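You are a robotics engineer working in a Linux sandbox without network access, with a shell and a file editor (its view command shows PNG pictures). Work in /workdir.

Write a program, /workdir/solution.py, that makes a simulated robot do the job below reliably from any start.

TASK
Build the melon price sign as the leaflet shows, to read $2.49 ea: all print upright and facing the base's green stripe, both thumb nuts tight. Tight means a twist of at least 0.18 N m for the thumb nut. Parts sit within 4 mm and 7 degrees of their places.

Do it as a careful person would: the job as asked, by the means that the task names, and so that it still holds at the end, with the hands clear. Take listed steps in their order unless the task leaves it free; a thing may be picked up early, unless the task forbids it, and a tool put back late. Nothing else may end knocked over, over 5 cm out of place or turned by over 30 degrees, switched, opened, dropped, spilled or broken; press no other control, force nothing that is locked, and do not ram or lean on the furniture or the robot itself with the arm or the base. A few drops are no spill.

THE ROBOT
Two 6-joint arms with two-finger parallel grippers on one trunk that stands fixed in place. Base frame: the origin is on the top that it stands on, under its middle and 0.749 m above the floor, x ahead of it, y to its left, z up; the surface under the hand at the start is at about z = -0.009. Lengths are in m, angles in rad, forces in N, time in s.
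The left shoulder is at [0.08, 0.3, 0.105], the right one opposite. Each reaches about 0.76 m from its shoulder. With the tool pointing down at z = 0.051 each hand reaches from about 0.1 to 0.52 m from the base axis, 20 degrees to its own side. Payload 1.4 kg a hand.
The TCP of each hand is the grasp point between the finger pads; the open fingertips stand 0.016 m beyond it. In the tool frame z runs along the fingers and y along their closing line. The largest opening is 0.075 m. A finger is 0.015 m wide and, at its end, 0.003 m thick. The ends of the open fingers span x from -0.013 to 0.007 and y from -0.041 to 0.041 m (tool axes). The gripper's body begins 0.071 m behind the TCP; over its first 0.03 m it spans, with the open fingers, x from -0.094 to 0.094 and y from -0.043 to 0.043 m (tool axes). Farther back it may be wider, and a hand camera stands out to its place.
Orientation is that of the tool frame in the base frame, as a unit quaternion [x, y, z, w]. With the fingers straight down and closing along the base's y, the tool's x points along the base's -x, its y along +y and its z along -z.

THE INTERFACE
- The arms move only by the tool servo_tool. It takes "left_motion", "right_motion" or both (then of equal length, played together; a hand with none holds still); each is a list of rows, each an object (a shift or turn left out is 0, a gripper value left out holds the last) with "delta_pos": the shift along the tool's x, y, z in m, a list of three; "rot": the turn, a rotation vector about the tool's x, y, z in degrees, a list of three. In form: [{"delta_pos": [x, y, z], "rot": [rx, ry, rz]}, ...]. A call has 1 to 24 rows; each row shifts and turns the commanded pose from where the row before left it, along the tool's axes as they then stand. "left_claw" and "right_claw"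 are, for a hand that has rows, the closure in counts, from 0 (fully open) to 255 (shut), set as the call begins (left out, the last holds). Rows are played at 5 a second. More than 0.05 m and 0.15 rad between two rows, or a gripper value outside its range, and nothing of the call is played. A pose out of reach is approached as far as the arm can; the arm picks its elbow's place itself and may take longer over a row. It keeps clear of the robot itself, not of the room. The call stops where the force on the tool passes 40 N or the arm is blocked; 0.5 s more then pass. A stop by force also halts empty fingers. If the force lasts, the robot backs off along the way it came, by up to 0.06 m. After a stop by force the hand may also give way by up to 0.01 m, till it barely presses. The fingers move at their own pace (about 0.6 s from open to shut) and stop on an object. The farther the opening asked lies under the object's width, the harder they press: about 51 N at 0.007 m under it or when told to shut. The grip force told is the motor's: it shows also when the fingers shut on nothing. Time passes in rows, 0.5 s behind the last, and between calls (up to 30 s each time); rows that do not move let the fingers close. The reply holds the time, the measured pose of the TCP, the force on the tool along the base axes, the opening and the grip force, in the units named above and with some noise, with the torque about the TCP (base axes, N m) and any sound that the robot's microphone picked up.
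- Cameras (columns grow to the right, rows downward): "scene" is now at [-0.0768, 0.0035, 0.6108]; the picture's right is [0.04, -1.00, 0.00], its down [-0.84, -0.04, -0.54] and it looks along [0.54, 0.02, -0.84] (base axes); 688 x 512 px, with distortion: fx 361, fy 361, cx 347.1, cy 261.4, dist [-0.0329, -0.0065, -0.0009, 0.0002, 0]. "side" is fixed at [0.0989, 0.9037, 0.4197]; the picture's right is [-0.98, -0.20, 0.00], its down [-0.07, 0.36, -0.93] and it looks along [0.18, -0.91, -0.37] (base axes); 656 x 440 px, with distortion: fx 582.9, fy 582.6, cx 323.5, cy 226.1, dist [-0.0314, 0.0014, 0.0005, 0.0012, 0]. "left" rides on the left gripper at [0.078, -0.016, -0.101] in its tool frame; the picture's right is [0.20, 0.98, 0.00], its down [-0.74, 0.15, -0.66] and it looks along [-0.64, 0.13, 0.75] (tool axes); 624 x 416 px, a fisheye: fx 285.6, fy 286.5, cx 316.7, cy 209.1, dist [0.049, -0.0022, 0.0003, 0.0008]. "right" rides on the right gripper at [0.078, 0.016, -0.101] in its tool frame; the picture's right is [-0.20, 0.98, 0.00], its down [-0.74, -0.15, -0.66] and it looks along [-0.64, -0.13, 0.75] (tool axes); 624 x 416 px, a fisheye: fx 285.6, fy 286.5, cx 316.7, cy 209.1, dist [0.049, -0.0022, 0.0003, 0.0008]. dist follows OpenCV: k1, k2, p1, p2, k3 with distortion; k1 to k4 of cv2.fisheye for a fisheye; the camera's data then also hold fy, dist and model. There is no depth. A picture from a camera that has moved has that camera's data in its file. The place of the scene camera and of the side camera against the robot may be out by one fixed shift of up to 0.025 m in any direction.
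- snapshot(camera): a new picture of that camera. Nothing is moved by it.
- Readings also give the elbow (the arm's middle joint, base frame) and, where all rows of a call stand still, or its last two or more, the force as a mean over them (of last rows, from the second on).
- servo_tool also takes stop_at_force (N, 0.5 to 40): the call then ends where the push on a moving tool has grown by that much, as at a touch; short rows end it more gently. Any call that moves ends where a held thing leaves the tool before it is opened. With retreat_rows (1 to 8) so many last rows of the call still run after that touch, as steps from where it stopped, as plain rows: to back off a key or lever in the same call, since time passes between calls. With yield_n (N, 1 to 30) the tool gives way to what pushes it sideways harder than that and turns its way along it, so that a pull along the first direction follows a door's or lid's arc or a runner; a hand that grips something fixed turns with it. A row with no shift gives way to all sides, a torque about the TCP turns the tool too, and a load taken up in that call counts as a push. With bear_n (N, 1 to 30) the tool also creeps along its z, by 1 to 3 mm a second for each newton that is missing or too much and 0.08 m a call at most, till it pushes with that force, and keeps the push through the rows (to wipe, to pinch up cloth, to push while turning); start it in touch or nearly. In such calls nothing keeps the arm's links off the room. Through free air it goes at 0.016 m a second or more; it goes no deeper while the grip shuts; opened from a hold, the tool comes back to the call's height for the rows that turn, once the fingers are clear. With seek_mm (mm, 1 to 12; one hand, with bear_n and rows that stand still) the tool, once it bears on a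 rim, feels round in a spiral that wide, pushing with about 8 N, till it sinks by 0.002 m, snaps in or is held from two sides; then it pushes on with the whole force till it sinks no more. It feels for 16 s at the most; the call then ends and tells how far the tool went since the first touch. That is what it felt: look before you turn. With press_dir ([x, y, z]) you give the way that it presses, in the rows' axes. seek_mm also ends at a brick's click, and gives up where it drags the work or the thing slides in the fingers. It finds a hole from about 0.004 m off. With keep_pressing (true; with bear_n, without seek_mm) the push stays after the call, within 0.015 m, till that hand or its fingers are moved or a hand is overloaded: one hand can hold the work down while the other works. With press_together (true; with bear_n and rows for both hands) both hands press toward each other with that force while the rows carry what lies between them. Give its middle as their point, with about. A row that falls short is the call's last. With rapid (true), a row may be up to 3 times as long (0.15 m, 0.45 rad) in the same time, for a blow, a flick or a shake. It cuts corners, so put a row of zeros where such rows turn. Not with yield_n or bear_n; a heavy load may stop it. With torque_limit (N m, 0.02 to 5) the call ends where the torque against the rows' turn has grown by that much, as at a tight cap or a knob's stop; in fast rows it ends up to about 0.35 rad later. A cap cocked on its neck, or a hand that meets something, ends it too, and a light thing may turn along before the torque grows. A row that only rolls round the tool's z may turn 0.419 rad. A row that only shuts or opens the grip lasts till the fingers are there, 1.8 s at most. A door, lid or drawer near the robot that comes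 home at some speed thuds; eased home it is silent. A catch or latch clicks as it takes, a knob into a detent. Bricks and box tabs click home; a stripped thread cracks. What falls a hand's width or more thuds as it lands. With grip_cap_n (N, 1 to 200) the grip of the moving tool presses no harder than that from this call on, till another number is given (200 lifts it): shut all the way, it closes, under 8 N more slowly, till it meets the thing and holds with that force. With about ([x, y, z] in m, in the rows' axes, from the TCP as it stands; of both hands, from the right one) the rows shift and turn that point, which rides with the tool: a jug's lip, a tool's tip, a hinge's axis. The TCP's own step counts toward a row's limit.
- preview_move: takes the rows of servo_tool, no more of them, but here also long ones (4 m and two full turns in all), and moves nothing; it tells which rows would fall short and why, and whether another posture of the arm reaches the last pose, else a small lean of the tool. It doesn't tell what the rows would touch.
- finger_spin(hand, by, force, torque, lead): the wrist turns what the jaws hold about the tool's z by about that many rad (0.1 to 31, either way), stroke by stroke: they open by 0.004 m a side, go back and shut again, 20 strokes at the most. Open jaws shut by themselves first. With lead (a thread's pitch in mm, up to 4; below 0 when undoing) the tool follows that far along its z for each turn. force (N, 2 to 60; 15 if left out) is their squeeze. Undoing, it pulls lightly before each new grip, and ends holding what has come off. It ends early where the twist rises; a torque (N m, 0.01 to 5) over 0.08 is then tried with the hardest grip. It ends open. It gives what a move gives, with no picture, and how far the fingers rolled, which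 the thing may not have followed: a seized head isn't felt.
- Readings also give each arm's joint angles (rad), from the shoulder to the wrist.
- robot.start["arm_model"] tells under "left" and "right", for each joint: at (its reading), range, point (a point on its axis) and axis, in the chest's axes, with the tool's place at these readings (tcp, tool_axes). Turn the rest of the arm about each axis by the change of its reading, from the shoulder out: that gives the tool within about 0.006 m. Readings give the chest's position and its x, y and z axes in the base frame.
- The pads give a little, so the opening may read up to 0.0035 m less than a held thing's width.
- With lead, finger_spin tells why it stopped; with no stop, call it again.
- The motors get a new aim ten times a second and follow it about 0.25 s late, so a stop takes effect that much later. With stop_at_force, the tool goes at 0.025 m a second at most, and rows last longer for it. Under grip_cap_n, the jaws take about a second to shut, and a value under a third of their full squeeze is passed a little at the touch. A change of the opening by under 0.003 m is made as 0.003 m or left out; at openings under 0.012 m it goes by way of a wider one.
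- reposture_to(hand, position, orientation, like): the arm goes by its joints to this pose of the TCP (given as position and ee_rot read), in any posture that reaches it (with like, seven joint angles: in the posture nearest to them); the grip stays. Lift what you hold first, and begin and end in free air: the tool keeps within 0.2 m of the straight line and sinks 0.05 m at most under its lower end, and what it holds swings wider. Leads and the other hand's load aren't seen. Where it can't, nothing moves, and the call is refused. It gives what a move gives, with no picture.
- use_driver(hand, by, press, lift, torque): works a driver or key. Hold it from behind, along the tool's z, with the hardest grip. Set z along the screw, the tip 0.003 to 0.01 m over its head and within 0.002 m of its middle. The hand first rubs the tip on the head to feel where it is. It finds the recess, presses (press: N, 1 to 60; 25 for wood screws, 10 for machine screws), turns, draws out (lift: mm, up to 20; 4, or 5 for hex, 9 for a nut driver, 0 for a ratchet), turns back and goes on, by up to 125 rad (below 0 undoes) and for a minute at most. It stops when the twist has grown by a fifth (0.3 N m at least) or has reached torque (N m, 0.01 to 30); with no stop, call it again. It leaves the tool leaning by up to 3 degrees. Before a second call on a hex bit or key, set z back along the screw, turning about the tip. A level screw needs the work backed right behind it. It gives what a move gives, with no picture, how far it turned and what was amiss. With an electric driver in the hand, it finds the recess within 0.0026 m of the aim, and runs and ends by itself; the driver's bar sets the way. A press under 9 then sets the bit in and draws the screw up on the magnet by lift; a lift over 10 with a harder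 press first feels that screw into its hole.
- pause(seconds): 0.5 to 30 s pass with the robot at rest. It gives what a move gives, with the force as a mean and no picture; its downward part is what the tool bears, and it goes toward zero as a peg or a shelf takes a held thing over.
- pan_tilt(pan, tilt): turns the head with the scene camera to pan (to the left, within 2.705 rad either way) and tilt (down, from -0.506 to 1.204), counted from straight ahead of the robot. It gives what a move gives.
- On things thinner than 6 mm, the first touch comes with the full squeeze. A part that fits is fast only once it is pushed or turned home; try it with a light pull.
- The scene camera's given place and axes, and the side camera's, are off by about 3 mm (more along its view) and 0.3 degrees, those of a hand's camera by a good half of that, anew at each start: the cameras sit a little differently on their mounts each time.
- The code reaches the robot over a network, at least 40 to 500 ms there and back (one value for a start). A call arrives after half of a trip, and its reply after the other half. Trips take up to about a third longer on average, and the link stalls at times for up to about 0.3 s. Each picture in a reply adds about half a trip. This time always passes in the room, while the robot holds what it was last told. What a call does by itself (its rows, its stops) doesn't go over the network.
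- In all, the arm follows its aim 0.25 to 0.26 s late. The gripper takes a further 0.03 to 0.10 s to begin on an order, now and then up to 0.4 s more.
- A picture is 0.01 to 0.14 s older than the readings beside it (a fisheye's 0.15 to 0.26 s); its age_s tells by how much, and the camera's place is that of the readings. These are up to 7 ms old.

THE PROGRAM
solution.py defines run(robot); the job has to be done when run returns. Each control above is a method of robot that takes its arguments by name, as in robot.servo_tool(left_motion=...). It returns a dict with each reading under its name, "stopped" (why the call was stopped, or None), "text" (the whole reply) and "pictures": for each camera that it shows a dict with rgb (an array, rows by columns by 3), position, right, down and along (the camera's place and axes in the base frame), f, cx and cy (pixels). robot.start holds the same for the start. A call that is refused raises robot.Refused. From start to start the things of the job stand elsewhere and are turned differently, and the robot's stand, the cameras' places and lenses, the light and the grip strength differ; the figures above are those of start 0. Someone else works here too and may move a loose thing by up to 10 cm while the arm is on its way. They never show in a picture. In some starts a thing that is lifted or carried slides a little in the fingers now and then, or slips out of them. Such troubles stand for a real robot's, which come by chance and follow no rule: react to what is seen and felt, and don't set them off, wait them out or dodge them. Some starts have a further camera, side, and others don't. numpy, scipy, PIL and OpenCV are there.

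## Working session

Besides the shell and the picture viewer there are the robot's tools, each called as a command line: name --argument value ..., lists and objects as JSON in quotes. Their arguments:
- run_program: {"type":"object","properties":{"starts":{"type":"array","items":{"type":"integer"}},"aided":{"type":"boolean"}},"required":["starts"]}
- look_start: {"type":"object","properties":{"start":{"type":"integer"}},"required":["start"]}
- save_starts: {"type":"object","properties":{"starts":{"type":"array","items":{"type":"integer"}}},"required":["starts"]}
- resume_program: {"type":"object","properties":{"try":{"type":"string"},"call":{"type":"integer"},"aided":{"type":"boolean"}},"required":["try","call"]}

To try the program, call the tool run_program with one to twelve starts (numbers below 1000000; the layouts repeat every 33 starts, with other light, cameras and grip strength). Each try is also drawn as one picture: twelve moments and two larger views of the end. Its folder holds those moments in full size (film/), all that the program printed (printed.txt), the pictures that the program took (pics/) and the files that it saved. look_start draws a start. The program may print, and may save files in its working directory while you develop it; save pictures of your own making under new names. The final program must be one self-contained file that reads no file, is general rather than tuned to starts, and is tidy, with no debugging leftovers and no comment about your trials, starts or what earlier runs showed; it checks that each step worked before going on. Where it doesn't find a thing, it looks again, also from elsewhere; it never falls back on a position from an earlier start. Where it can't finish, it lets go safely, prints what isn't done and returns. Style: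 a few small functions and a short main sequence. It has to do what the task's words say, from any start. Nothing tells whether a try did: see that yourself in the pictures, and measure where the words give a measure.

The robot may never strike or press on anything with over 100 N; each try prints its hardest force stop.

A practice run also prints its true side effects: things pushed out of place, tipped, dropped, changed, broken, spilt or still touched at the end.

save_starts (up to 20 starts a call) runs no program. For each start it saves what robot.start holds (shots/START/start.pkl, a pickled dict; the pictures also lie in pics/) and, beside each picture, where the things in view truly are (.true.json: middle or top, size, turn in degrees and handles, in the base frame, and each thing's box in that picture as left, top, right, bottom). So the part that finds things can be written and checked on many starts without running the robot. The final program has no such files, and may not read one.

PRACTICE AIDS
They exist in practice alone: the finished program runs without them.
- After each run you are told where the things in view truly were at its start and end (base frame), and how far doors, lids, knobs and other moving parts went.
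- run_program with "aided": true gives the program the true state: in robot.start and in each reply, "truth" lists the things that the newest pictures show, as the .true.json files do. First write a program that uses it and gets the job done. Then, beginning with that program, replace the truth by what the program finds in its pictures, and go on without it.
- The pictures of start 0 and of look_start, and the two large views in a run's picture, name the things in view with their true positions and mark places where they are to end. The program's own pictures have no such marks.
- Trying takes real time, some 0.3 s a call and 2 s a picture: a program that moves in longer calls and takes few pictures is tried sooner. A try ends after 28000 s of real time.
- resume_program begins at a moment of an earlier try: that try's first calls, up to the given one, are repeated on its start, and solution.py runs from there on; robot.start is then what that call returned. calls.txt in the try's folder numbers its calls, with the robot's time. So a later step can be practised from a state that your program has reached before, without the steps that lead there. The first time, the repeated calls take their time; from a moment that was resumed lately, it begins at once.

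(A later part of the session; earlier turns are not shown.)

```bash
cat /tmp/all.txt; echo; cat /tmp/dry0.txt /tmp/dry1.txt | tr '\n' ' ' | sed 's/cpu [0-9]* s /\n/g' | sed -E 's/(\$|2\.|4|9|ea|post1|post2|origi|namep|cross|melon|start|nut1|nut2):[lr]-?[0-9]+ //g; s/view /v/g' | cut -c1-210
```

```text
0  
!! nut 1 the nut 1 does not get tight  ['fit', 'tighten'] 
!! nut 2 the nut 2 does not get tight  ['fit', 'tighten'] 2  
!! nut 1 the nut 1 does not get tight  ['fit', 'tighten'] 
!! nut 2 the nut 2 does not get tight  ['fit', 'tighten'] 4  
!! nut 1 the nut 1 does not get tight  ['fit', 'tighten'] 
!! nut 2 the nut 2 does not get tight  ['fit', 'tighten'] 6  
!! nut 1 the nut 1 does not get tight  ['fit', 'tighten'] 
!! nut 2 the nut 2 does not get tight  ['fit', 'tighten'] 8  
!! nut 1 the nut 1 does not get tight  ['fit', 'tighten'] 
!! nut 2 the nut 2 does not get tight  ['fit', 'tighten'] 10  
!! nut 1 the nut 1 does not get tight  ['fit', 'tighten'] 
!! nut 2 the nut 2 does not get tight  ['fit', 'tighten'] 12  
!! nut 1 the nut 1 does not get tight  ['fit', 'tighten'] 
!! nut 2 the nut 2 does not get tight  ['fit', 'tighten'] 
!! melon topper no grasp for the melon topper [[[-53, 0], [-60, 53]], [[], []]] ['fit', 'fetch', 'plan', 'plan'] 14  
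!! nut 1 the nut 1 does not get tight  ['fit', 'tighten'] 
!! nut 2 the nut 2 does not get tight  ['fit', 'tighten'] 
!! melon topper no grasp for the melon topper [[[-53, -15], [-60, 53]], [[], []]] ['fit', 'fetch', 'plan', 'plan'] 16  
!! nut 1 the nut 1 does not get tight  ['fit', 'tighten'] 
!! nut 2 the nut 2 does not get tight  ['fit', 'tighten'] 
!! star topper no grasp for the star topper [[[-60, 5], [-68, 45]], [[], []]] ['fit', 'fetch', 'plan', 'plan'] 18  
!! nut 1 the nut 1 does not get tight  ['fit', 'tighten'] 
!! nut 2 the nut 2 does not get tight  ['fit', 'tighten'] 20  
!! nut 1 the nut 1 does not get tight  ['fit', 'tighten'] 
!! nut 2 the nut 2 does not get tight  ['fit', 'tighten'] 22  
!! nut 1 the nut 1 does not get tight  ['fit', 'tighten'] 
!! nut 2 the nut 2 does not get tight  ['fit', 'tighten'] 24  
!! nut 1 the nut 1 does not get tight  ['fit', 'tighten'] 
!! nut 2 the nut 2 does not get tight  ['fit', 'tighten'] 26  
!! nut 1 the nut 1 does not get tight  ['fit', 'tighten'] 
!! nut 2 the nut 2 does not get tight  ['fit', 'tighten'] 28  
!! nut 1 the nut 1 does not get tight  ['fit', 'tighten'] 
!! nut 2 the nut 2 does not get tight  ['fit', 'tighten'] 30  
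!! nut 1 the nut 1 does not get tight  ['fit', 'tighten'] 
!! nut 2 the nut 2 does not get tight  ['fit', 'tighten'] 32  
!! nut 1 the nut 1 does not get tight  ['fit', 'tighten'] 
!! nut 2 the nut 2 does not get tight  ['fit', 'tighten'] 
!! star topper no grasp for the star topper [[[-60, 15], [-68, 45]], [[], []]] ['fit', 'fetch', 'plan', 'plan'] 1  
!! nut 1 the nut 1 does not get tight  ['fit', 'tighten'] 
!! nut 2 the nut 2 does not get tight  ['fit', 'tighten'] 3  
!! nut 1 the nut 1 does not get tight  ['fit', 'tighten'] 
!! nut 2 the nut 2 does not get tight  ['fit', 'tighten'] 
!! melon topper no grasp for the melon topper [[[-53, -25], [-60, 53]], [[], []]] ['fit', 'fetch', 'plan', 'plan'] 5  
!! nut 1 the nut 1 does not get tight  ['fit', 'tighten'] 
!! nut 2 the nut 2 does not get tight  ['fit', 'tighten'] 7  
!! nut 1 the nut 1 does not get tight  ['fit', 'tighten'] 
!! nut 2 the nut 2 does not get tight  ['fit', 'tighten'] 9  
!! nut 1 the nut 1 does not get tight  ['fit', 'tighten'] 
!! nut 2 the nut 2 does not get tight  ['fit', 'tighten'] 11  
!! nut 1 the nut 1 does not get tight  ['fit', 'tighten'] 
!! nut 2 the nut 2 does not get tight  ['fit', 'tighten'] 13  
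!! nut 1 the nut 1 does not get tight  ['fit', 'tighten'] 
!! nut 2 the nut 2 does not get tight  ['fit', 'tighten'] 15  
!! origin strip no grasp for the origin strip [[[], []], [[-40, -10], [-40, 35]]] ['fit', 'fetch', 'plan', 'plan'] 
!! nut 1 the nut 1 does not get tight  ['fit', 'tighten'] 
!! nut 2 the nut 2 does not get tight  ['fit', 'tighten'] 17  
!! nut 1 the nut 1 does not get tight  ['fit', 'tighten'] 
!! nut 2 the nut 2 does not get tight  ['fit', 'tighten'] 19  
!! nut 1 the nut 1 does not get tight  ['fit', 'tighten'] 
!! nut 2 the nut 2 does not get tight  ['fit', 'tighten'] 21  
!! nut 1 the nut 1 does not get tight  ['fit', 'tighten'] 
!! nut 2 the nut 2 does not get tight  ['fit', 'tighten'] 
!! star topper no grasp for the star topper [[[-60, -25], [-68, 53]], [[], []]] ['fit', 'fetch', 'plan', 'plan'] 23  
!! nut 1 the nut 1 does not get tight  ['fit', 'tighten'] 
!! nut 2 the nut 2 does not get tight  ['fit', 'tighten'] 25  
!! nut 1 the nut 1 does not get tight  ['fit', 'tighten'] 
!! nut 2 the nut 2 does not get tight  ['fit', 'tighten'] 27  
!! nut 1 the nut 1 does not get tight  ['fit', 'tighten'] 
!! nut 2 the nut 2 does not get tight  ['fit', 'tighten'] 29  
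!! nut 1 the nut 1 does not get tight  ['fit', 'tighten'] 
!! nut 2 the nut 2 does not get tight  ['fit', 'tighten'] 31  
!! nut 1 the nut 1 does not get tight  ['fit', 'tighten'] 
!! nut 2 the nut 2 does not get tight  ['fit', 'tighten'] 
0 v4.3 v3.4 r144/14 (the nut 1 do) r144/14     !! nut 1 the nut 1 does not get tight  ['fit', 'tighten'] l144/14 (the nut 2 do) l144/14     !! nut 2 the nut 2 does not get tight  ['fit', 'tighten'] sim 5437 s, 
2 v4.3 v5.2 r130/14 (the nut 1 do) r130/14     !! nut 1 the nut 1 does not get tight  ['fit', 'tighten'] r144/14 (the nut 2 do) r144/14     !! nut 2 the nut 2 does not get tight  ['fit', 'tighten'] sim 5276 s, 
4 v4.6 ea:l-5>r-160>l-40 post1:r-40>l-98>r-25 v4.0 nut1:l10>T r110/14 (the nut 1 do) r110/14     !! nut 1 the nut 1 does not get tight  ['fit', 'tighten'] r144/14 (the nut 2 do) r144/14     !! nut 2 the nut 2 d
6 v4.3 2.:r-15>l120>r-5 v2.0 r144/14 (the nut 1 do) r144/14     !! nut 1 the nut 1 does not get tight  ['fit', 'tighten'] l144/14 (the nut 2 do) l144/14     !! nut 2 the nut 2 does not get tight  ['fit', 'tight
8 v4.3 v2.5 r137/14 (the nut 1 do) r137/14     !! nut 1 the nut 1 does not get tight  ['fit', 'tighten'] r144/14 (the nut 2 do) r144/14     !! nut 2 the nut 2 does not get tight  ['fit', 'tighten'] sim 5197 s, 
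10 v4.5 $:l-10>r-120>l-30 2.:l-5>r-120>l-25 4:l0>r-140>l-25 post1:l15>r-120>l-53 v2.1 r123/14 (the nut 1 do) r123/14     !! nut 1 the nut 1 does not get tight  ['fit', 'tighten'] l130/19 (the nut 2 do) l130/19 
12 v4.1 post1:l53>r60 v4.7 nut1:r0>T r144/14 (the nut 1 do) r144/14     !! nut 1 the nut 1 does not get tight  ['fit', 'tighten'] r130/14 (the nut 2 do) r130/14     !! nut 2 the nut 2 does not get tight  ['fit'
14 v2.8 4:r-15>l-120>r-10 9:r-15>l-120>r-10 ea:r-25>l-120>r-5 post1:l-20>r-98>l-68 v4.1 r82/19 (the nut 1 do) r82/19     !! nut 1 the nut 1 does not get tight  ['fit', 'tighten'] r144/14 (the nut 2 do) r144/14 
16 v3.9 v3.2 r144/14 (the nut 1 do) r144/14     !! nut 1 the nut 1 does not get tight  ['fit', 'tighten'] r144/14 (the nut 2 do) r144/14     !! nut 2 the nut 2 does not get tight  ['fit', 'tighten'] (no grasp f
18 v4.3 9:r-10>l-120>r-5 post1:r-45>l-140>r-30 v4.6 r82/14 (the nut 1 do) r82/14     !! nut 1 the nut 1 does not get tight  ['fit', 'tighten'] r144/14 (the nut 2 do) r144/14     !! nut 2 the nut 2 does not get 
20 v4.6 post2:l-10>r-120>l-40 v4.1 l137/14 (the nut 1 do) l137/14     !! nut 1 the nut 1 does not get tight  ['fit', 'tighten'] r144/14 (the nut 2 do) r144/14     !! nut 2 the nut 2 does not get tight  ['fit', 
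22 v4.8 v4.7 l103/40 (the nut 1 do) l103/40     !! nut 1 the nut 1 does not get tight  ['fit', 'tighten'] l137/14 (the nut 2 do) l137/14     !! nut 2 the nut 2 does not get tight  ['fit', 'tighten'] melon:l-5>r
24 v4.3 v3.7 origi:l10>r-140>l-20 namep:r5>l-98>r-30 l123/14 (the nut 1 do) l123/14     !! nut 1 the nut 1 does not get tight  ['fit', 'tighten'] l144/14 (the nut 2 do) l144/14     !! nut 2 the nut 2 does not g
26 v4.3 9:l10>r98>l-20 post2:l-20>r-120>l-30 v5.3 l144/14 (the nut 1 do) l144/14     !! nut 1 the nut 1 does not get tight  ['fit', 'tighten'] r144/14 (the nut 2 do) r144/14     !! nut 2 the nut 2 does not get 
28 v4.2 $:l0>r140>l-10 2.:l-5>r-120>l-10 4:l0>r-140>l-20 9:l0>r-160>l-25 ea:l-5>r-120>l-20 post2:l-15>r-120>l-40 v4.4 l144/14 (the nut 1 do) l144/14     !! nut 1 the nut 1 does not get tight  ['fit', 'tighten']
30 v4.5 post2:l-20>r-140>l-45 v5.3 nut1:r0>T l130/19 (the nut 1 do) l130/19     !! nut 1 the nut 1 does not get tight  ['fit', 'tighten'] r130/14 (the nut 2 do) r130/14     !! nut 2 the nut 2 does not get tight
32 v3.9 v2.4 r130/14 (the nut 1 do) r130/14     !! nut 1 the nut 1 does not get tight  ['fit', 'tighten'] r144/14 (the nut 2 do) r144/14     !! nut 2 the nut 2 does not get tight  ['fit', 'tighten'] (no grasp f
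1 v4.4 post2:l-25>r-90>l-30 v4.3 l144/14 (the nut 1 do) l144/14     !! nut 1 the nut 1 does not get tight  ['fit', 'tighten'] r137/14 (the nut 2 do) r137/14     !! nut 2 the nut 2 does not get tight  ['fit', 't
3 v3.7 post1:r-53>l-140>r-25 v2.9 nut1:r15>T r144/14 (the nut 1 do) r144/14     !! nut 1 the nut 1 does not get tight  ['fit', 'tighten'] r144/14 (the nut 2 do) r144/14     !! nut 2 the nut 2 does not get tight
5 v2.8 v2.2 l130/14 (the nut 1 do) l130/14     !! nut 1 the nut 1 does not get tight  ['fit', 'tighten'] r144/14 (the nut 2 do) r137/14     !! nut 2 the nut 2 does not get tight  ['fit', 'tighten'] sim 5020 s, 
7 v4.8 v4.4 l103/40 (the nut 1 do) l103/40     !! nut 1 the nut 1 does not get tight  ['fit', 'tighten'] l130/14 (the nut 2 do) l130/14     !! nut 2 the nut 2 does not get tight  ['fit', 'tighten'] sim 4970 s, 
9 v3.3 v4.5 r144/14 (the nut 1 do) r144/14     !! nut 1 the nut 1 does not get tight  ['fit', 'tighten'] r103/14 (the nut 2 do) r103/14     !! nut 2 the nut 2 does not get tight  ['fit', 'tighten'] sim 4720 s, 
11 v3.9 $:r-15>l120>r0 2.:r-5>l-120>r-5 4:r-25>l-140>r-5 9:r-30>l-140>r-5 ea:r-15>l-120>r-10 post1:l35>r-140>l-45 v3.5 r89/14 (the nut 1 do) r89/14     !! nut 1 the nut 1 does not get tight  ['fit', 'tighten'] 
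13 v3.3 v4.4 origi:r10>l-140>r-20 namep:r-5>l-160>r-25 r123/40 (the nut 1 do) r123/40     !! nut 1 the nut 1 does not get tight  ['fit', 'tighten'] r144/14 (the nut 2 do) r144/14     !! nut 2 the nut 2 does not
15 v4.6 post2:l10>r-120>l-45 v4.5 (no grasp for)     !! origin strip no grasp for the origin strip [[[], []], [[-40, -10], [-40, 35]]] ['fit', 'fetch', 'plan', 'plan'] l123/14 (the nut 1 do) l123/14     !! nut 
17 v4.3 2.:r-20>l-140>r-5 v4.2 origi:r15>l-82>r-15 r144/14 (the nut 1 do) r144/14     !! nut 1 the nut 1 does not get tight  ['fit', 'tighten'] l144/14 (the nut 2 do) l144/14     !! nut 2 the nut 2 does not get
19 v4.3 9:l0>r-140>l-10 ea:l-10>r120>l-10 v4.6 l144/14 (the nut 1 do) l144/14     !! nut 1 the nut 1 does not get tight  ['fit', 'tighten'] l137/14 (the nut 2 do) l137/14     !! nut 2 the nut 2 does not get tig
21 v4.3 v2.9 r144/14 (the nut 1 do) r144/14     !! nut 1 the nut 1 does not get tight  ['fit', 'tighten'] r144/14 (the nut 2 do) r144/14     !! nut 2 the nut 2 does not get tight  ['fit', 'tighten'] (no grasp f
23 v3.4 9:l-40>r-160>l-5 v3.9 origi:l0>r-140>l-20 l82/14 (the nut 1 do) l82/14     !! nut 1 the nut 1 does not get tight  ['fit', 'tighten'] l144/14 (the nut 2 do) l144/14     !! nut 2 the nut 2 does not get ti
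25 v4.8 v2.3 origi:l-5>r-120>l-15 namep:l5>r-160>l-25 l123/25 (the nut 1 do) l123/25     !! nut 1 the nut 1 does not get tight  ['fit', 'tighten'] l130/14 (the nut 2 do) l130/14     !! nut 2 the nut 2 does not 
27 v3.7 9:r-15>l-140>r-5 ea:l-10>r-120>l-20 post1:r-53>l-140>r-15 v4.2 r116/14 (the nut 1 do) r116/14     !! nut 1 the nut 1 does not get tight  ['fit', 'tighten'] r144/14 (the nut 2 do) r144/14     !! nut 2 th
29 v4.3 2.:r-25>l-140>r-5 v1.9 origi:r30>l-35 r144/14 (the nut 1 do) r144/14     !! nut 1 the nut 1 does not get tight  ['fit', 'tighten'] l144/14 (the nut 2 do) l144/14     !! nut 2 the nut 2 does not get tigh
31 v4.3 post2:l-20>r-120>l-30 v4.5 nut1:l20>T l144/14 (the nut 1 do) l144/14     !! nut 1 the nut 1 does not get tight  ['fit', 'tighten'] r123/14 (the nut 2 do) r123/14     !! nut 2 the nut 2 does not get tigh
```

```bash
cd /workdir && wc -l src/*.py dev/*.py && cat mk.sh && cat src/a_geom.py src/b_shapes.py src/c_belief.py
```

```text
   104 src/a_geom.py
   150 src/b_shapes.py
   228 src/c_belief.py
   272 src/d_vision.py
   171 src/e_motion.py
   165 src/f_plan.py
   274 src/g_find.py
   430 src/h_task.py
    13 dev/a9.py
    34 dev/ba.py
    56 dev/cal.py
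    13 dev/cov.py
    53 dev/dry.py
    18 dev/ed.py
    15 dev/f0.py
    22 dev/f1.py
    12 dev/f2.py
    21 dev/fing.py
    12 dev/fr.py
    74 dev/hooks.py
    31 dev/k1.py
    49 dev/ke.py
    15 dev/ke2.py
    17 dev/kin0.py
    16 dev/lay.py
    42 dev/lib.py
    42 dev/m1.py
    21 dev/m2.py
     5 dev/m3.py
    28 dev/mont.py
    14 dev/n1.py
    19 dev/o.py
    13 dev/o1.py
    36 dev/o2.py
    43 dev/p1.py
    62 dev/p2.py
    27 dev/p3.py
    38 dev/p4.py
    26 dev/p5.py
    41 dev/p6.py
     5 dev/q.py
    12 dev/r1.py
    18 dev/r2.py
     8 dev/r3.py
    32 dev/reach.py
    33 dev/rep.py
    11 dev/rv.py
     7 dev/s1.py
    23 dev/shape.py
    14 dev/show.py
    11 dev/t1.py
    17 dev/t2.py
    13 dev/t3.py
     6 dev/tr.py
   137 dev/v0.py
  3069 total
cat /workdir/src/*.py /workdir/dev/hooks.py /workdir/dev/$1.py > /workdir/solution.py
import collections
import itertools

import cv2
import numpy as np
from scipy.spatial.transform import Rotation

# ---------------------------------------------------------------- geometry

PI, MM = np.pi, .001
norm = np.linalg.norm
inv = np.linalg.inv


def shift(x=0., y=0., z=0.):
    """Translation as a 4x4 pose; like the other helpers it takes arrays too."""
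    p = np.stack(np.broadcast_arrays(x, y, z), -1)
    T = np.tile(np.eye(4), p.shape[:-1] + (1, 1))
    T[..., :3, 3] = p
    return T


def turn(axis, angle):
    """Rotation about the axis 'x', 'y' or 'z' as a 4x4 pose."""
    i, j = {'x': (1, 2), 'y': (2, 0), 'z': (0, 1)}[axis]
    T = np.tile(np.eye(4), np.shape(angle) + (1, 1))
    T[..., i, i] = T[..., j, j] = np.cos(angle)
    T[..., j, i] = np.sin(angle)
    T[..., i, j] = -T[..., j, i]
    return T


def twist(d):
    """Pose from a shift and a rotation vector."""
    T = np.eye(4)
    T[:3, 3], T[:3, :3] = d[:3], cv2.Rodrigues(np.array(d[3:], float))[0]
    return T


def untwist(T):
    return np.r_[T[:3, 3], Rotation.from_matrix(T[:3, :3]).as_rotvec()]


def adjoint(T):
    """Carries small twists from the frame T into the frame that T is given in."""
    A = np.zeros((6, 6))
    x, y, z = T[:3, 3]
    A[:3, :3] = A[3:, 3:] = T[:3, :3]
    A[:3, 3:] = np.array([[0, -z, y], [z, 0, -x], [-y, x, 0]]) @ T[:3, :3]
    return A


def apply(T, points):
    return points @ np.swapaxes(T[..., :3, :3], -1, -2) + T[..., None, :3, 3]


# ---------------------------------------------------------------- arm kinematics

SIDE = {'left': 1, 'right': -1}
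DOWN = np.diag([-1., 1, -1, 1])
PAD = shift(z=.009)
LOW = np.array([-2.5, -1.5, .3, -1.53, -1.53, -2.06])
HIGH = np.array([2.5, 2.03, 3.03, 1.535, 1.53, 2.06])


def links(hand, q):
    """Frames of the six links and of the tool for joint angles q."""
    T = [shift(.06, .3 * SIDE[hand], .064) @ turn('z', q[..., 0])]
    for step in (shift(.02, 0, .041) @ turn('y', q[..., 1]),
                 shift(z=.264) @ turn('y', q[..., 2] - PI / 2),
                 shift(.245, 0, .06) @ turn('y', q[..., 3] - PI / 2),
                 shift(z=-.074) @ turn('x', q[..., 4]),
                 shift(z=-.035) @ turn('z', q[..., 5]),
                 shift(-.044, 0, -.1313) @ DOWN):
        T.append(T[-1] @ step)
    return T


def joints_for(hand, T):
    """Joint angles that put the tool at T; out of reach they lie beyond the limits."""
    wrist = (T @ [-.044, 0, -.1663, 1])[..., :3] - [.06, .3 * SIDE[hand], .105]
    pan = np.arctan2(wrist[..., 1], wrist[..., 0])
    M = turn('z', -pan) @ T @ DOWN
    pitch = np.arctan2(M[..., 0, 2], M[..., 2, 2])
    r = np.hypot(wrist[..., 0], wrist[..., 1]) - .02 + .074 * np.sin(pitch)
    z = wrist[..., 2] + .074 * np.cos(pitch)
    upper, fore = .264, np.hypot(.245, .06)
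    bend = np.arccos(np.clip((r * r + z * z - upper ** 2 - fore ** 2) / (2 * upper * fore), -1, 1))
    shoulder = np.arctan2(r, z) - np.arctan2(fore * np.sin(bend), upper + fore * np.cos(bend))
    elbow = bend + np.arctan2(.06, .245)
    return np.stack([pan, shoulder, elbow, pitch + PI - shoulder - elbow,
                     -np.arcsin(np.clip(M[..., 1, 2], -1, 1)),
                     np.arctan2(M[..., 1, 0], M[..., 1, 1])], -1)


def wrist_radius(q):
    """How far the wrist is in front of the arm's upright axis; near it the arm can't be steered."""
    fore = q[..., 1] + q[..., 2]
    return .02 + .264 * np.sin(q[..., 1]) + .245 * np.sin(fore) - .06 * np.cos(fore) + .074 * np.sin(fore + q[..., 3])


def slack(q):
    """How far the joints are from their nearest limit."""
    return np.minimum(np.minimum(q - LOW, HIGH - q).min(-1), 8 * (wrist_radius(q) - .05))


def beads(a, b, radius, count):
    """A row of balls (x, y, z, radius), given in mm."""
    return np.c_[np.linspace(a, b, count), np.full(count, radius)] * MM


def finger_balls(depths):
    """Balls that fill a finger at these distances from its tip."""
    radii = np.interp(depths, [0, 31, 61], [1.4, 4.5, 11])
    return np.vstack([beads((7 - r, r, 16 - d), (1.3 * r - 5 - .88 * d, r, 16 - d), r, 2 + (d > 10))
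                      for d, r in zip(depths, radii)])


FINGER = [finger_balls([1.5, 7, 13, 21, 31]),
          np.vstack([finger_balls([32, 44, 58]), beads((-6, 15, -57), (-82, 14, -61), 15, 4)])]
LIMBS = [(0, beads((0, 0, -40), (15, 0, 40), 52, 3)),
         (1, beads((0, 0, 50), (0, 0, 264), 42, 5)),
         (2, beads((30, 0, 45), (190, 0, 60), 42, 4)),
         (3, np.vstack([beads((0, 0, 0), (62, 0, -74), 42, 3), beads((0, 0, -74), (0, 0, -74), 38, 1)])),
         (6, beads((-44, 0, -115), (-44, 0, -140), 36, 2)),
         (6, np.vstack([beads((-1, y, -85), (-80, y, -88), 22, 3) for y in (-26, 26)])),
         (6, beads((-2, 0, -83), (-84, 0, -83), 13, 7)),
         (6, beads((10, 0, -115), (55, 0, -112), 16, 3))]


def arm_balls(hand, opening):
    """The arm as convex groups of balls: a list of (link, balls)."""
    camera = np.array([[85, -17 * SIDE[hand], -109, 20]]) * MM
    return LIMBS + [(6, camera)] + [(6, (balls + [0, opening / 2, 0, 0]) * [1, s, 1, 1]) for balls in FINGER for s in (1, -1)]


# ---------------------------------------------------------------- shapes (mm)
# A part's origin is the middle of its foot; x runs along it, z up, the print faces -y.

SHARP, HOLE, ROUND = range(3)
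UP = np.array([0, 0, 1.])
EDGE_NUMBERS = itertools.count()


def line(a, b, face, other_face, kind=SHARP, number=None):
    """Samples of an edge: point, step to the next, the two face normals, kind, edge number."""
    a, b = np.array(a, float) * MM, np.array(b, float) * MM
    n = max(1, round(norm(b - a) / .0015))
    rest = np.r_[(b - a) / n, face, other_face, kind, next(EDGE_NUMBERS) if number is None else number]
    return np.c_[a + (np.arange(n)[:, None] + .5) / n * (b - a), np.tile(rest, (n, 1))]


def rect(w, d, x=0, y=0):
    return [(x + i * w / 2, y + j * d / 2) for i, j in ((-1, -1), (1, -1), (1, 1), (-1, 1))]


def arc(r, x=0, y=0, angles=range(0, 360, 20)):
    return [(x + r * np.cos(t), y + r * np.sin(t)) for t in np.radians(angles)]


def loft(rings, kind=SHARP, foot=True):
    """Edges of a solid through rings (anticlockwise outline, height) with equally many corners."""
    rings = np.array([np.c_[outline, [z] * len(outline)] for outline, z in rings], float)
    nexts = np.roll(rings, -1, 1)
    faces = np.cross(nexts[1:] - rings[:-1], rings[1:] - nexts[:-1])
    faces = np.r_[[0 * rings[0] - UP], faces / norm(faces, axis=-1)[..., None], [0 * rings[0] + UP]]
    edges = []
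    for k, i in np.ndindex(rings.shape[:2]):
        if (k or foot) and faces[k, i] @ faces[k + 1, i] < .99:
            edges.append(line(rings[k, i], nexts[k, i], faces[k, i], faces[k + 1, i]))
        if k:
            edges.append(line(rings[k - 1, i], rings[k, i], faces[k, i], faces[k, i - 1], kind))
    return np.vstack(edges)


def prism(outline, low, high, kind=SHARP, foot=True):
    return loft([(outline, low), (outline, high)], kind, foot)


def hole(outline, z):
    return np.vstack([line([*a, z], [*b, z], UP, UP, HOLE) for a, b in zip(outline, outline[1:] + outline[:1])])


def moved(edges, rotation):
    return np.c_[apply(rotation, edges[:, :12].reshape(-1, 3)).reshape(-1, 12), edges[:, 12:]]


def cutout(outline):
    """Edges of a standing 4 mm sheet."""
    return moved(prism(outline, -2, 2, ROUND), turn('x', PI / 2))


def box(w, d, low, high, x=0, y=0):
    return np.array([x, y, (low + high) / 2, w / 2, d / 2, (high - low) / 2]) * MM


class Shape:
    """Edges to look for, and boxes (middle, half size) that hide and obstruct."""

    def __init__(self, edges, boxes):
        self.edges, self.boxes = np.vstack(edges), np.array(boxes)
        self.size = np.ptp(self.edges[:, :3], axis=0)
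        cells = np.unique(np.round(self.edges[:, :3] / .012), axis=0, return_index=True)[1]
        self.points = self.edges[cells, :3]


def block(w, d, h, holes=()):
    return Shape([prism(rect(w, d), 0, h)] + [hole(outline, h) for outline in holes], [box(w, d, 0, h)])


def plate(w, d, h, lead_in):
    return Shape([loft([(rect(w - 4, d / 2), 0), (rect(w, d), lead_in), (rect(w, d), h)])], [box(w, d, 0, h)])


def post_shape():
    def grooved(half):
        return [(-12, -9), (12, -9), (12, -half), (5, -half), (5, half), (12, half), (12, 9), (-12, 9)]

    lower = loft([(rect(19, 13), 0), (rect(24, 18), 4), (rect(24, 18), 76.5)])
    stud = [(arc(r, STUD, 0, range(0, 360, 30)), z) for r, z in ((3, 143), (3, 165.5), (2, 167))]
    return Shape([lower[lower[:, 2] < .0764], loft(stud, ROUND, foot=False),
                  loft([(grooved(2.65), 76.5), (grooved(2.65), 139), (grooved(4.6), 143)], foot=False)],
                 [box(24, 18, 0, 76.5), box(17, 18, 0, 143, -3.5), box(5.5, 5.5, 143, 167, STUD)]
                 + [box(24, d, 0, h, 0, s * (9 - d / 2)) for s in (-1, 1) for d, h in ((6.3, 139), (4.4, 143))])


def star_outline():
    rays = [arc(24 if angle % 30 else 28, 0, 39.5, [angle])[0] for angle in range(-60, 241, 15)]
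    return [(-12, 0), (12, 0)] + rays


FINGER_OUTLINE = np.array([(7, 59.2, -45), (7, 46.4, -15), (7, 40, 16), (7, 37.5, 16), (-4.9, 37.5, 16),
                           (-23.8, 37.8, -6), (-45.7, 39.5, -30)])
OPEN_FINGERS = Shape([line(a * [1, s, 1], b * [1, s, 1], UP, -UP)
                      for a, b in zip(FINGER_OUTLINE, FINGER_OUTLINE[1:]) for s in (1, -1)], [])
STUD = -3
BASE = block(274, 90, 24, [rect(38.6, 6.7, 41 * i) for i in range(-2, 3)] + [rect(25.2, 19.5, x) for x in (-116, 116)])
TILE = plate(37, 5, 68, 3)
POST = post_shape()
STRIP = plate(220.4, 4, 18, 2)
PANEL = plate(220.4, 4, 47, 2)
BAR = block(268, 20, 12, [outline for s in (-1, 1) for outline in (arc(4.2, 119 * s), rect(25.2, 5.2, 45 * s))])
NUT = Shape([loft([(arc(12.7), 5), (arc(12.2), 15)], ROUND), hole(arc(3.5, 0, 0, range(0, 360, 30)), 15)],
            [box(24, 24, 5, 15), box(10, 10, 0, 5)])
MELON = Shape([cutout([(-12, 0), (12, 0)] + arc(32, 0, 44, np.r_[-68:1:17, 180:249:17]))],
              [box(64, 4, 18, 44), box(24, 4, 0, 18)])
STAR = Shape([cutout(star_outline())], [box(54, 4, 15, 67), box(24, 4, 0, 15)])
TILE_HOLDER = Shape([prism(rect(220, 110), 0, 17.7), prism(rect(220, 41, 0, 34.5), 17.7, 50, foot=False)],
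                    [box(220, 110, 0, 17.7), box(220, 41, 0, 50, 0, 34.5)])
POST_HOLDER = block(280, 60, 24)
PANEL_HOLDER = block(170, 90, 14)
LEAFLET = Shape([moved(prism(rect(420, 315, 0, 157.5), -1, 0), turn('x', 1.))],
                [box(420, 200 - y, 0, 1.56 * y + 45, 0, 100 + y / 2) for y in range(0, 160, 30)])
WALL = Shape([line((0, 0, 0), (1, 0, 0), -UP, -UP)], [box(3000, 100, 0, 1000, 0, 50)])


# ---------------------------------------------------------------- what is where

class Setback(Exception):
    """A step did not work out and may be tried again."""


class Astray(Setback):
    """Something is not where it was thought to be."""


class Belief:
    """One Gaussian over all uncertain numbers: arm calibration, lenses, poses of things."""

    def __init__(self):
        self.mean, self.cov = np.zeros(0), np.zeros((0, 0))

    def add(self, sigma):
        at = np.arange(len(sigma)) + len(self.mean)
        self.mean, self.cov = np.pad(self.mean, (0, len(at))), np.pad(self.cov, (0, len(at)))
        self.blur(at, np.diag(sigma))
        return at

    def root(self):
        return np.linalg.cholesky(self.cov + 1e-13 * np.eye(len(self.cov)))

    def blur(self, at, noise, keep=1.):
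        """Lets the numbers fade to the share keep and adds the columns of noise as new doubt."""
        scale = np.ones(len(self.mean))
        scale[at] = keep
        self.mean, self.cov = self.mean * scale, self.cov * np.outer(scale, scale)
        self.cov[np.ix_(at, at)] += noise @ noise.T


def doubt(shifts, turns, frame=np.eye(4)):
    """Pose noise in mm and degrees along the axes of a frame."""
    return adjoint(frame) * np.r_[np.multiply(shifts, [MM] * 3), np.multiply(turns, [PI / 180] * 3)]


class Frame:
    """An uncertain pose that rides on its parent."""

    def __init__(self, belief, parent, local, noise):
        self.belief, self.at = belief, belief.add([0] * 6)
        self.attach(parent, local, noise)

    def attach(self, parent, local, noise):
        self.parent, self.rest = parent, local
        self.belief.blur(self.at, noise, keep=0)

    def loosen(self, noise):
        self.belief.blur(self.at, noise)

    def local(self):
        return self.rest @ twist(self.belief.mean[self.at])

    def pose(self):
        return self.parent.pose() @ self.local() if self.parent else self.local()

    def sway(self):
        """The twist of this frame in the room per unit of each uncertain number."""
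        J = self.parent.sway() if self.parent else np.zeros((6, len(self.belief.mean)))
        J[:, self.at] = adjoint(self.pose())
        return J


class Thing(Frame):
    def __init__(self, cell, name, shape, parent, local, noise):
        super().__init__(cell.belief, parent, local, noise)
        self.name, self.shape, self.homes, self.unread = name, shape, [], False
        cell.things[name] = self

    def root(self):
        """The thing on the table or in a hand that carries this one."""
        return self.parent.root() if isinstance(self.parent, Thing) else self

    def lost(self):
        return self.middle()[2] < -1

    def middle(self):
        return (self.pose() @ [0, 0, self.shape.size[2] / 2, 1])[:3]

    def slide(self, mm, degrees):
        """Doubt about a held thing that may have slid and turned between the pads."""
        return doubt([mm, mm / 20, mm], [degrees / 10, degrees, degrees / 10], inv(self.local()) @ PAD)

    def play(self):
        """Doubt about a part that sits loosely in its seat."""
        if self.shape.size[0] > .1:
            return doubt([.7, .7, .2], [.5, .1, .2])
        return doubt([.4, .4, .1], [3 if self.shape.size[1] < .01 else .4, .4, 1.5])

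    def solids(self):
        """Its boxes as (pose, half size)."""
        boxes = self.shape.boxes
        return list(zip(self.pose() @ shift(*boxes[:, :3].T), boxes[:, 3:]))


AXES = [2, 1, 1, 1, 0, 2]
MASSES = np.array([[0, 0, 0, 0], [0, 0, .13, 1.24], [.12, 0, .055, .85], [.05, 0, -.055, .46],
                   [0, 0, 0, .35], [-.005, 0, -.04, .5]])
OFFSET = np.array([.005, .008, .009, .035, .03, .04])
WOBBLE = np.array([.0015, .0007, .0008, .0015, .0018, .002])
PLAY = np.array([.0027, .0002, 0, .0015, .0025, .0005])
SAG = np.array([0, .0007, .001, .008, .006, 0])
FRICTION = np.radians([.2, .5, .38, .3, .27, .28])
STILL = {'delta_pos': [0, 0, 0]}


class Arm:
    """One arm: its readings, its commanded pose, and the errors between readings and truth."""

    def __init__(self, cell, hand):
        self.cell, self.hand, belief, start = cell, hand, cell.belief, cell.robot.start
        self.foot = shift(.06, .3 * SIDE[hand])
        self.stand = Frame(belief, None, self.foot @ turn('y', -.015), doubt([7, 3, 1.5], [.2, .4, .2]))
        self.at = belief.add(np.r_[OFFSET, WOBBLE, PLAY / 2, SAG / 2])
        belief.mean[self.at[12:]] = np.r_[PLAY, SAG]
        self.q, self.lash, self.bias = np.zeros((3, 6))
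        self.read(start)
        self.aim = links(hand, self.q)[-1]
        self.camera = Frame(belief, self, inv(self.aim) @ camera_pose(start['pictures'][hand]),
                            doubt([1.3, 1.3, 2], .2))
        self.lens = belief.add([.003, .8, .8])

    def read(self, reply):
        a, s = reply[self.hand + '_joint angles'], SIDE[self.hand]
        frames = links(self.hand, np.array([-s * a[0], a[1], a[3], a[4], s * (a[5] - PI / 2), s * a[6]]))
        frames[-1][:3, 3] = reply[self.hand + '_position']
        step = joints_for(self.hand, frames[-1]) - self.q
        self.q = self.q + step
        self.opening = reply[self.hand + '_grip_width']
        self.torque = np.array(reply[self.hand + '_wrist_torque'])
        self.lash = np.clip(self.lash - step / .003, -1, 1)
        centres = np.array([apply(T, m[:3])[0] for T, m in zip(frames, MASSES)])
        load = np.array([np.cross(MASSES[j:, 3] @ (centres[j:] - frames[j][:3, 3]), -9.8 * UP)
                         @ frames[j][:3, AXES[j]] for j in range(6)])
        self.bend = np.hstack([np.eye(6), np.eye(6), np.diag(np.clip(40 * load + self.lash, -1, 1)), np.diag(load)])
        self.wobble(min(1, norm(step) / .5))

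    def wobble(self, share):
        """A move renews this share of the errors that differ from one posture to the next."""
        self.cell.belief.blur(self.at[6:12], np.diag(WOBBLE) * (share + .2 * (share > .002)) ** .5, (1 - share) ** .5)

    def miss(self):
        return self.bend @ self.cell.belief.mean[self.at]

    def frames(self, q):
        """True link frames at the readings q."""
        root = self.stand.pose() @ inv(self.foot)
        return [root @ T for T in links(self.hand, q + self.miss())]

    def joints(self, T):
        """Readings at which the tool truly is at T."""
        return joints_for(self.hand, self.foot @ inv(self.stand.pose()) @ T) - self.miss()

    def pose(self):
        return self.frames(self.q)[-1]

    def jacobian(self):
        return np.stack([adjoint(T)[:, 3 + k] for T, k in zip(self.frames(self.q), AXES)], 1)

    def sway(self):
        J = self.stand.sway()
        J[:, self.at] = self.jacobian() @ self.bend
        return J

    def balls(self, q, opening):
        """Groups of (centres in the room, radii)."""
        frames = self.frames(q)
        return [(apply(frames[link], balls[:, :3]), balls[:, 3]) for link, balls in arm_balls(self.hand, opening)]

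    def other(self):
        return next(arm for arm in self.cell.arms if arm is not self)

    def held(self):
        return next((thing for thing in self.cell.things.values() if thing.parent is self), None)

    def play(self, rows, **options):
        """Runs rows; returns why they were stopped, if they were."""
        for i in range(0, len(rows), 24):
            reply = self.cell.robot.servo_tool(**{self.hand + '_motion': rows[i:i + 24]}, **options)
            self.cell.read(reply)
            if reply['stopped']:
                self.aim = links(self.hand, self.q)[-1]
                return reply['stopped']

    def drive(self, path, pace=1., **options):
        """Commands straight joint moves through the points of a path; returns False if a torque limit ends them."""
        rows = []
        for goal in path:
            begin = joints_for(self.hand, self.aim)
            probe = links(self.hand, np.linspace(begin, goal, 9))[-1]
            steps = np.array([untwist(step) for step in inv(probe[:-1]) @ probe[1:]])
            count = 8 * max(norm(steps[:, :3], axis=1).max() / .04, norm(steps[:, 3:], axis=1).max() / .14) / pace
            for T in links(self.hand, np.linspace(begin, goal, int(count) + 2)[1:])[-1]:
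                step, self.aim = untwist(inv(self.aim) @ T), T
                rows.append({'delta_pos': step[:3].tolist(), 'rot': np.degrees(step[3:]).tolist()})
            rows += [STILL] * int(count * pace > 1)
        stopped = self.play(rows, **options)
        if stopped and 'torque_limit' in options and 'torque' in stopped:
            return False
        if stopped or np.abs(self.q - path[-1]).max() > .15:
            self.aim = links(self.hand, self.q)[-1]
            raise Setback(stopped or f'the {self.hand} arm fell short')
        return True

    def grip(self, opening, wait=2):
        self.play([STILL] * wait, **{self.hand + '_claw': int(np.clip(round(255 * (1 - opening / .075)), 0, 255))})


class Cell:
    """The robot and all that is known of the table in front of it."""

    def __init__(self, robot):
        self.robot, self.belief, self.things = robot, Belief(), {}
        self.random = np.random.default_rng(0)
        self.table = Frame(self.belief, None, shift(z=-.006), doubt([0, 0, 4], 0))
        self.arms = [Arm(self, hand) for hand in SIDE]

    def read(self, reply):
        for arm in self.arms:
            arm.read(reply)

    def load_of(self, thing):
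        """The thing, followed by all that it carries."""
        return [thing] + [part for other in self.things.values() if other.parent is thing for part in self.load_of(other)]
```

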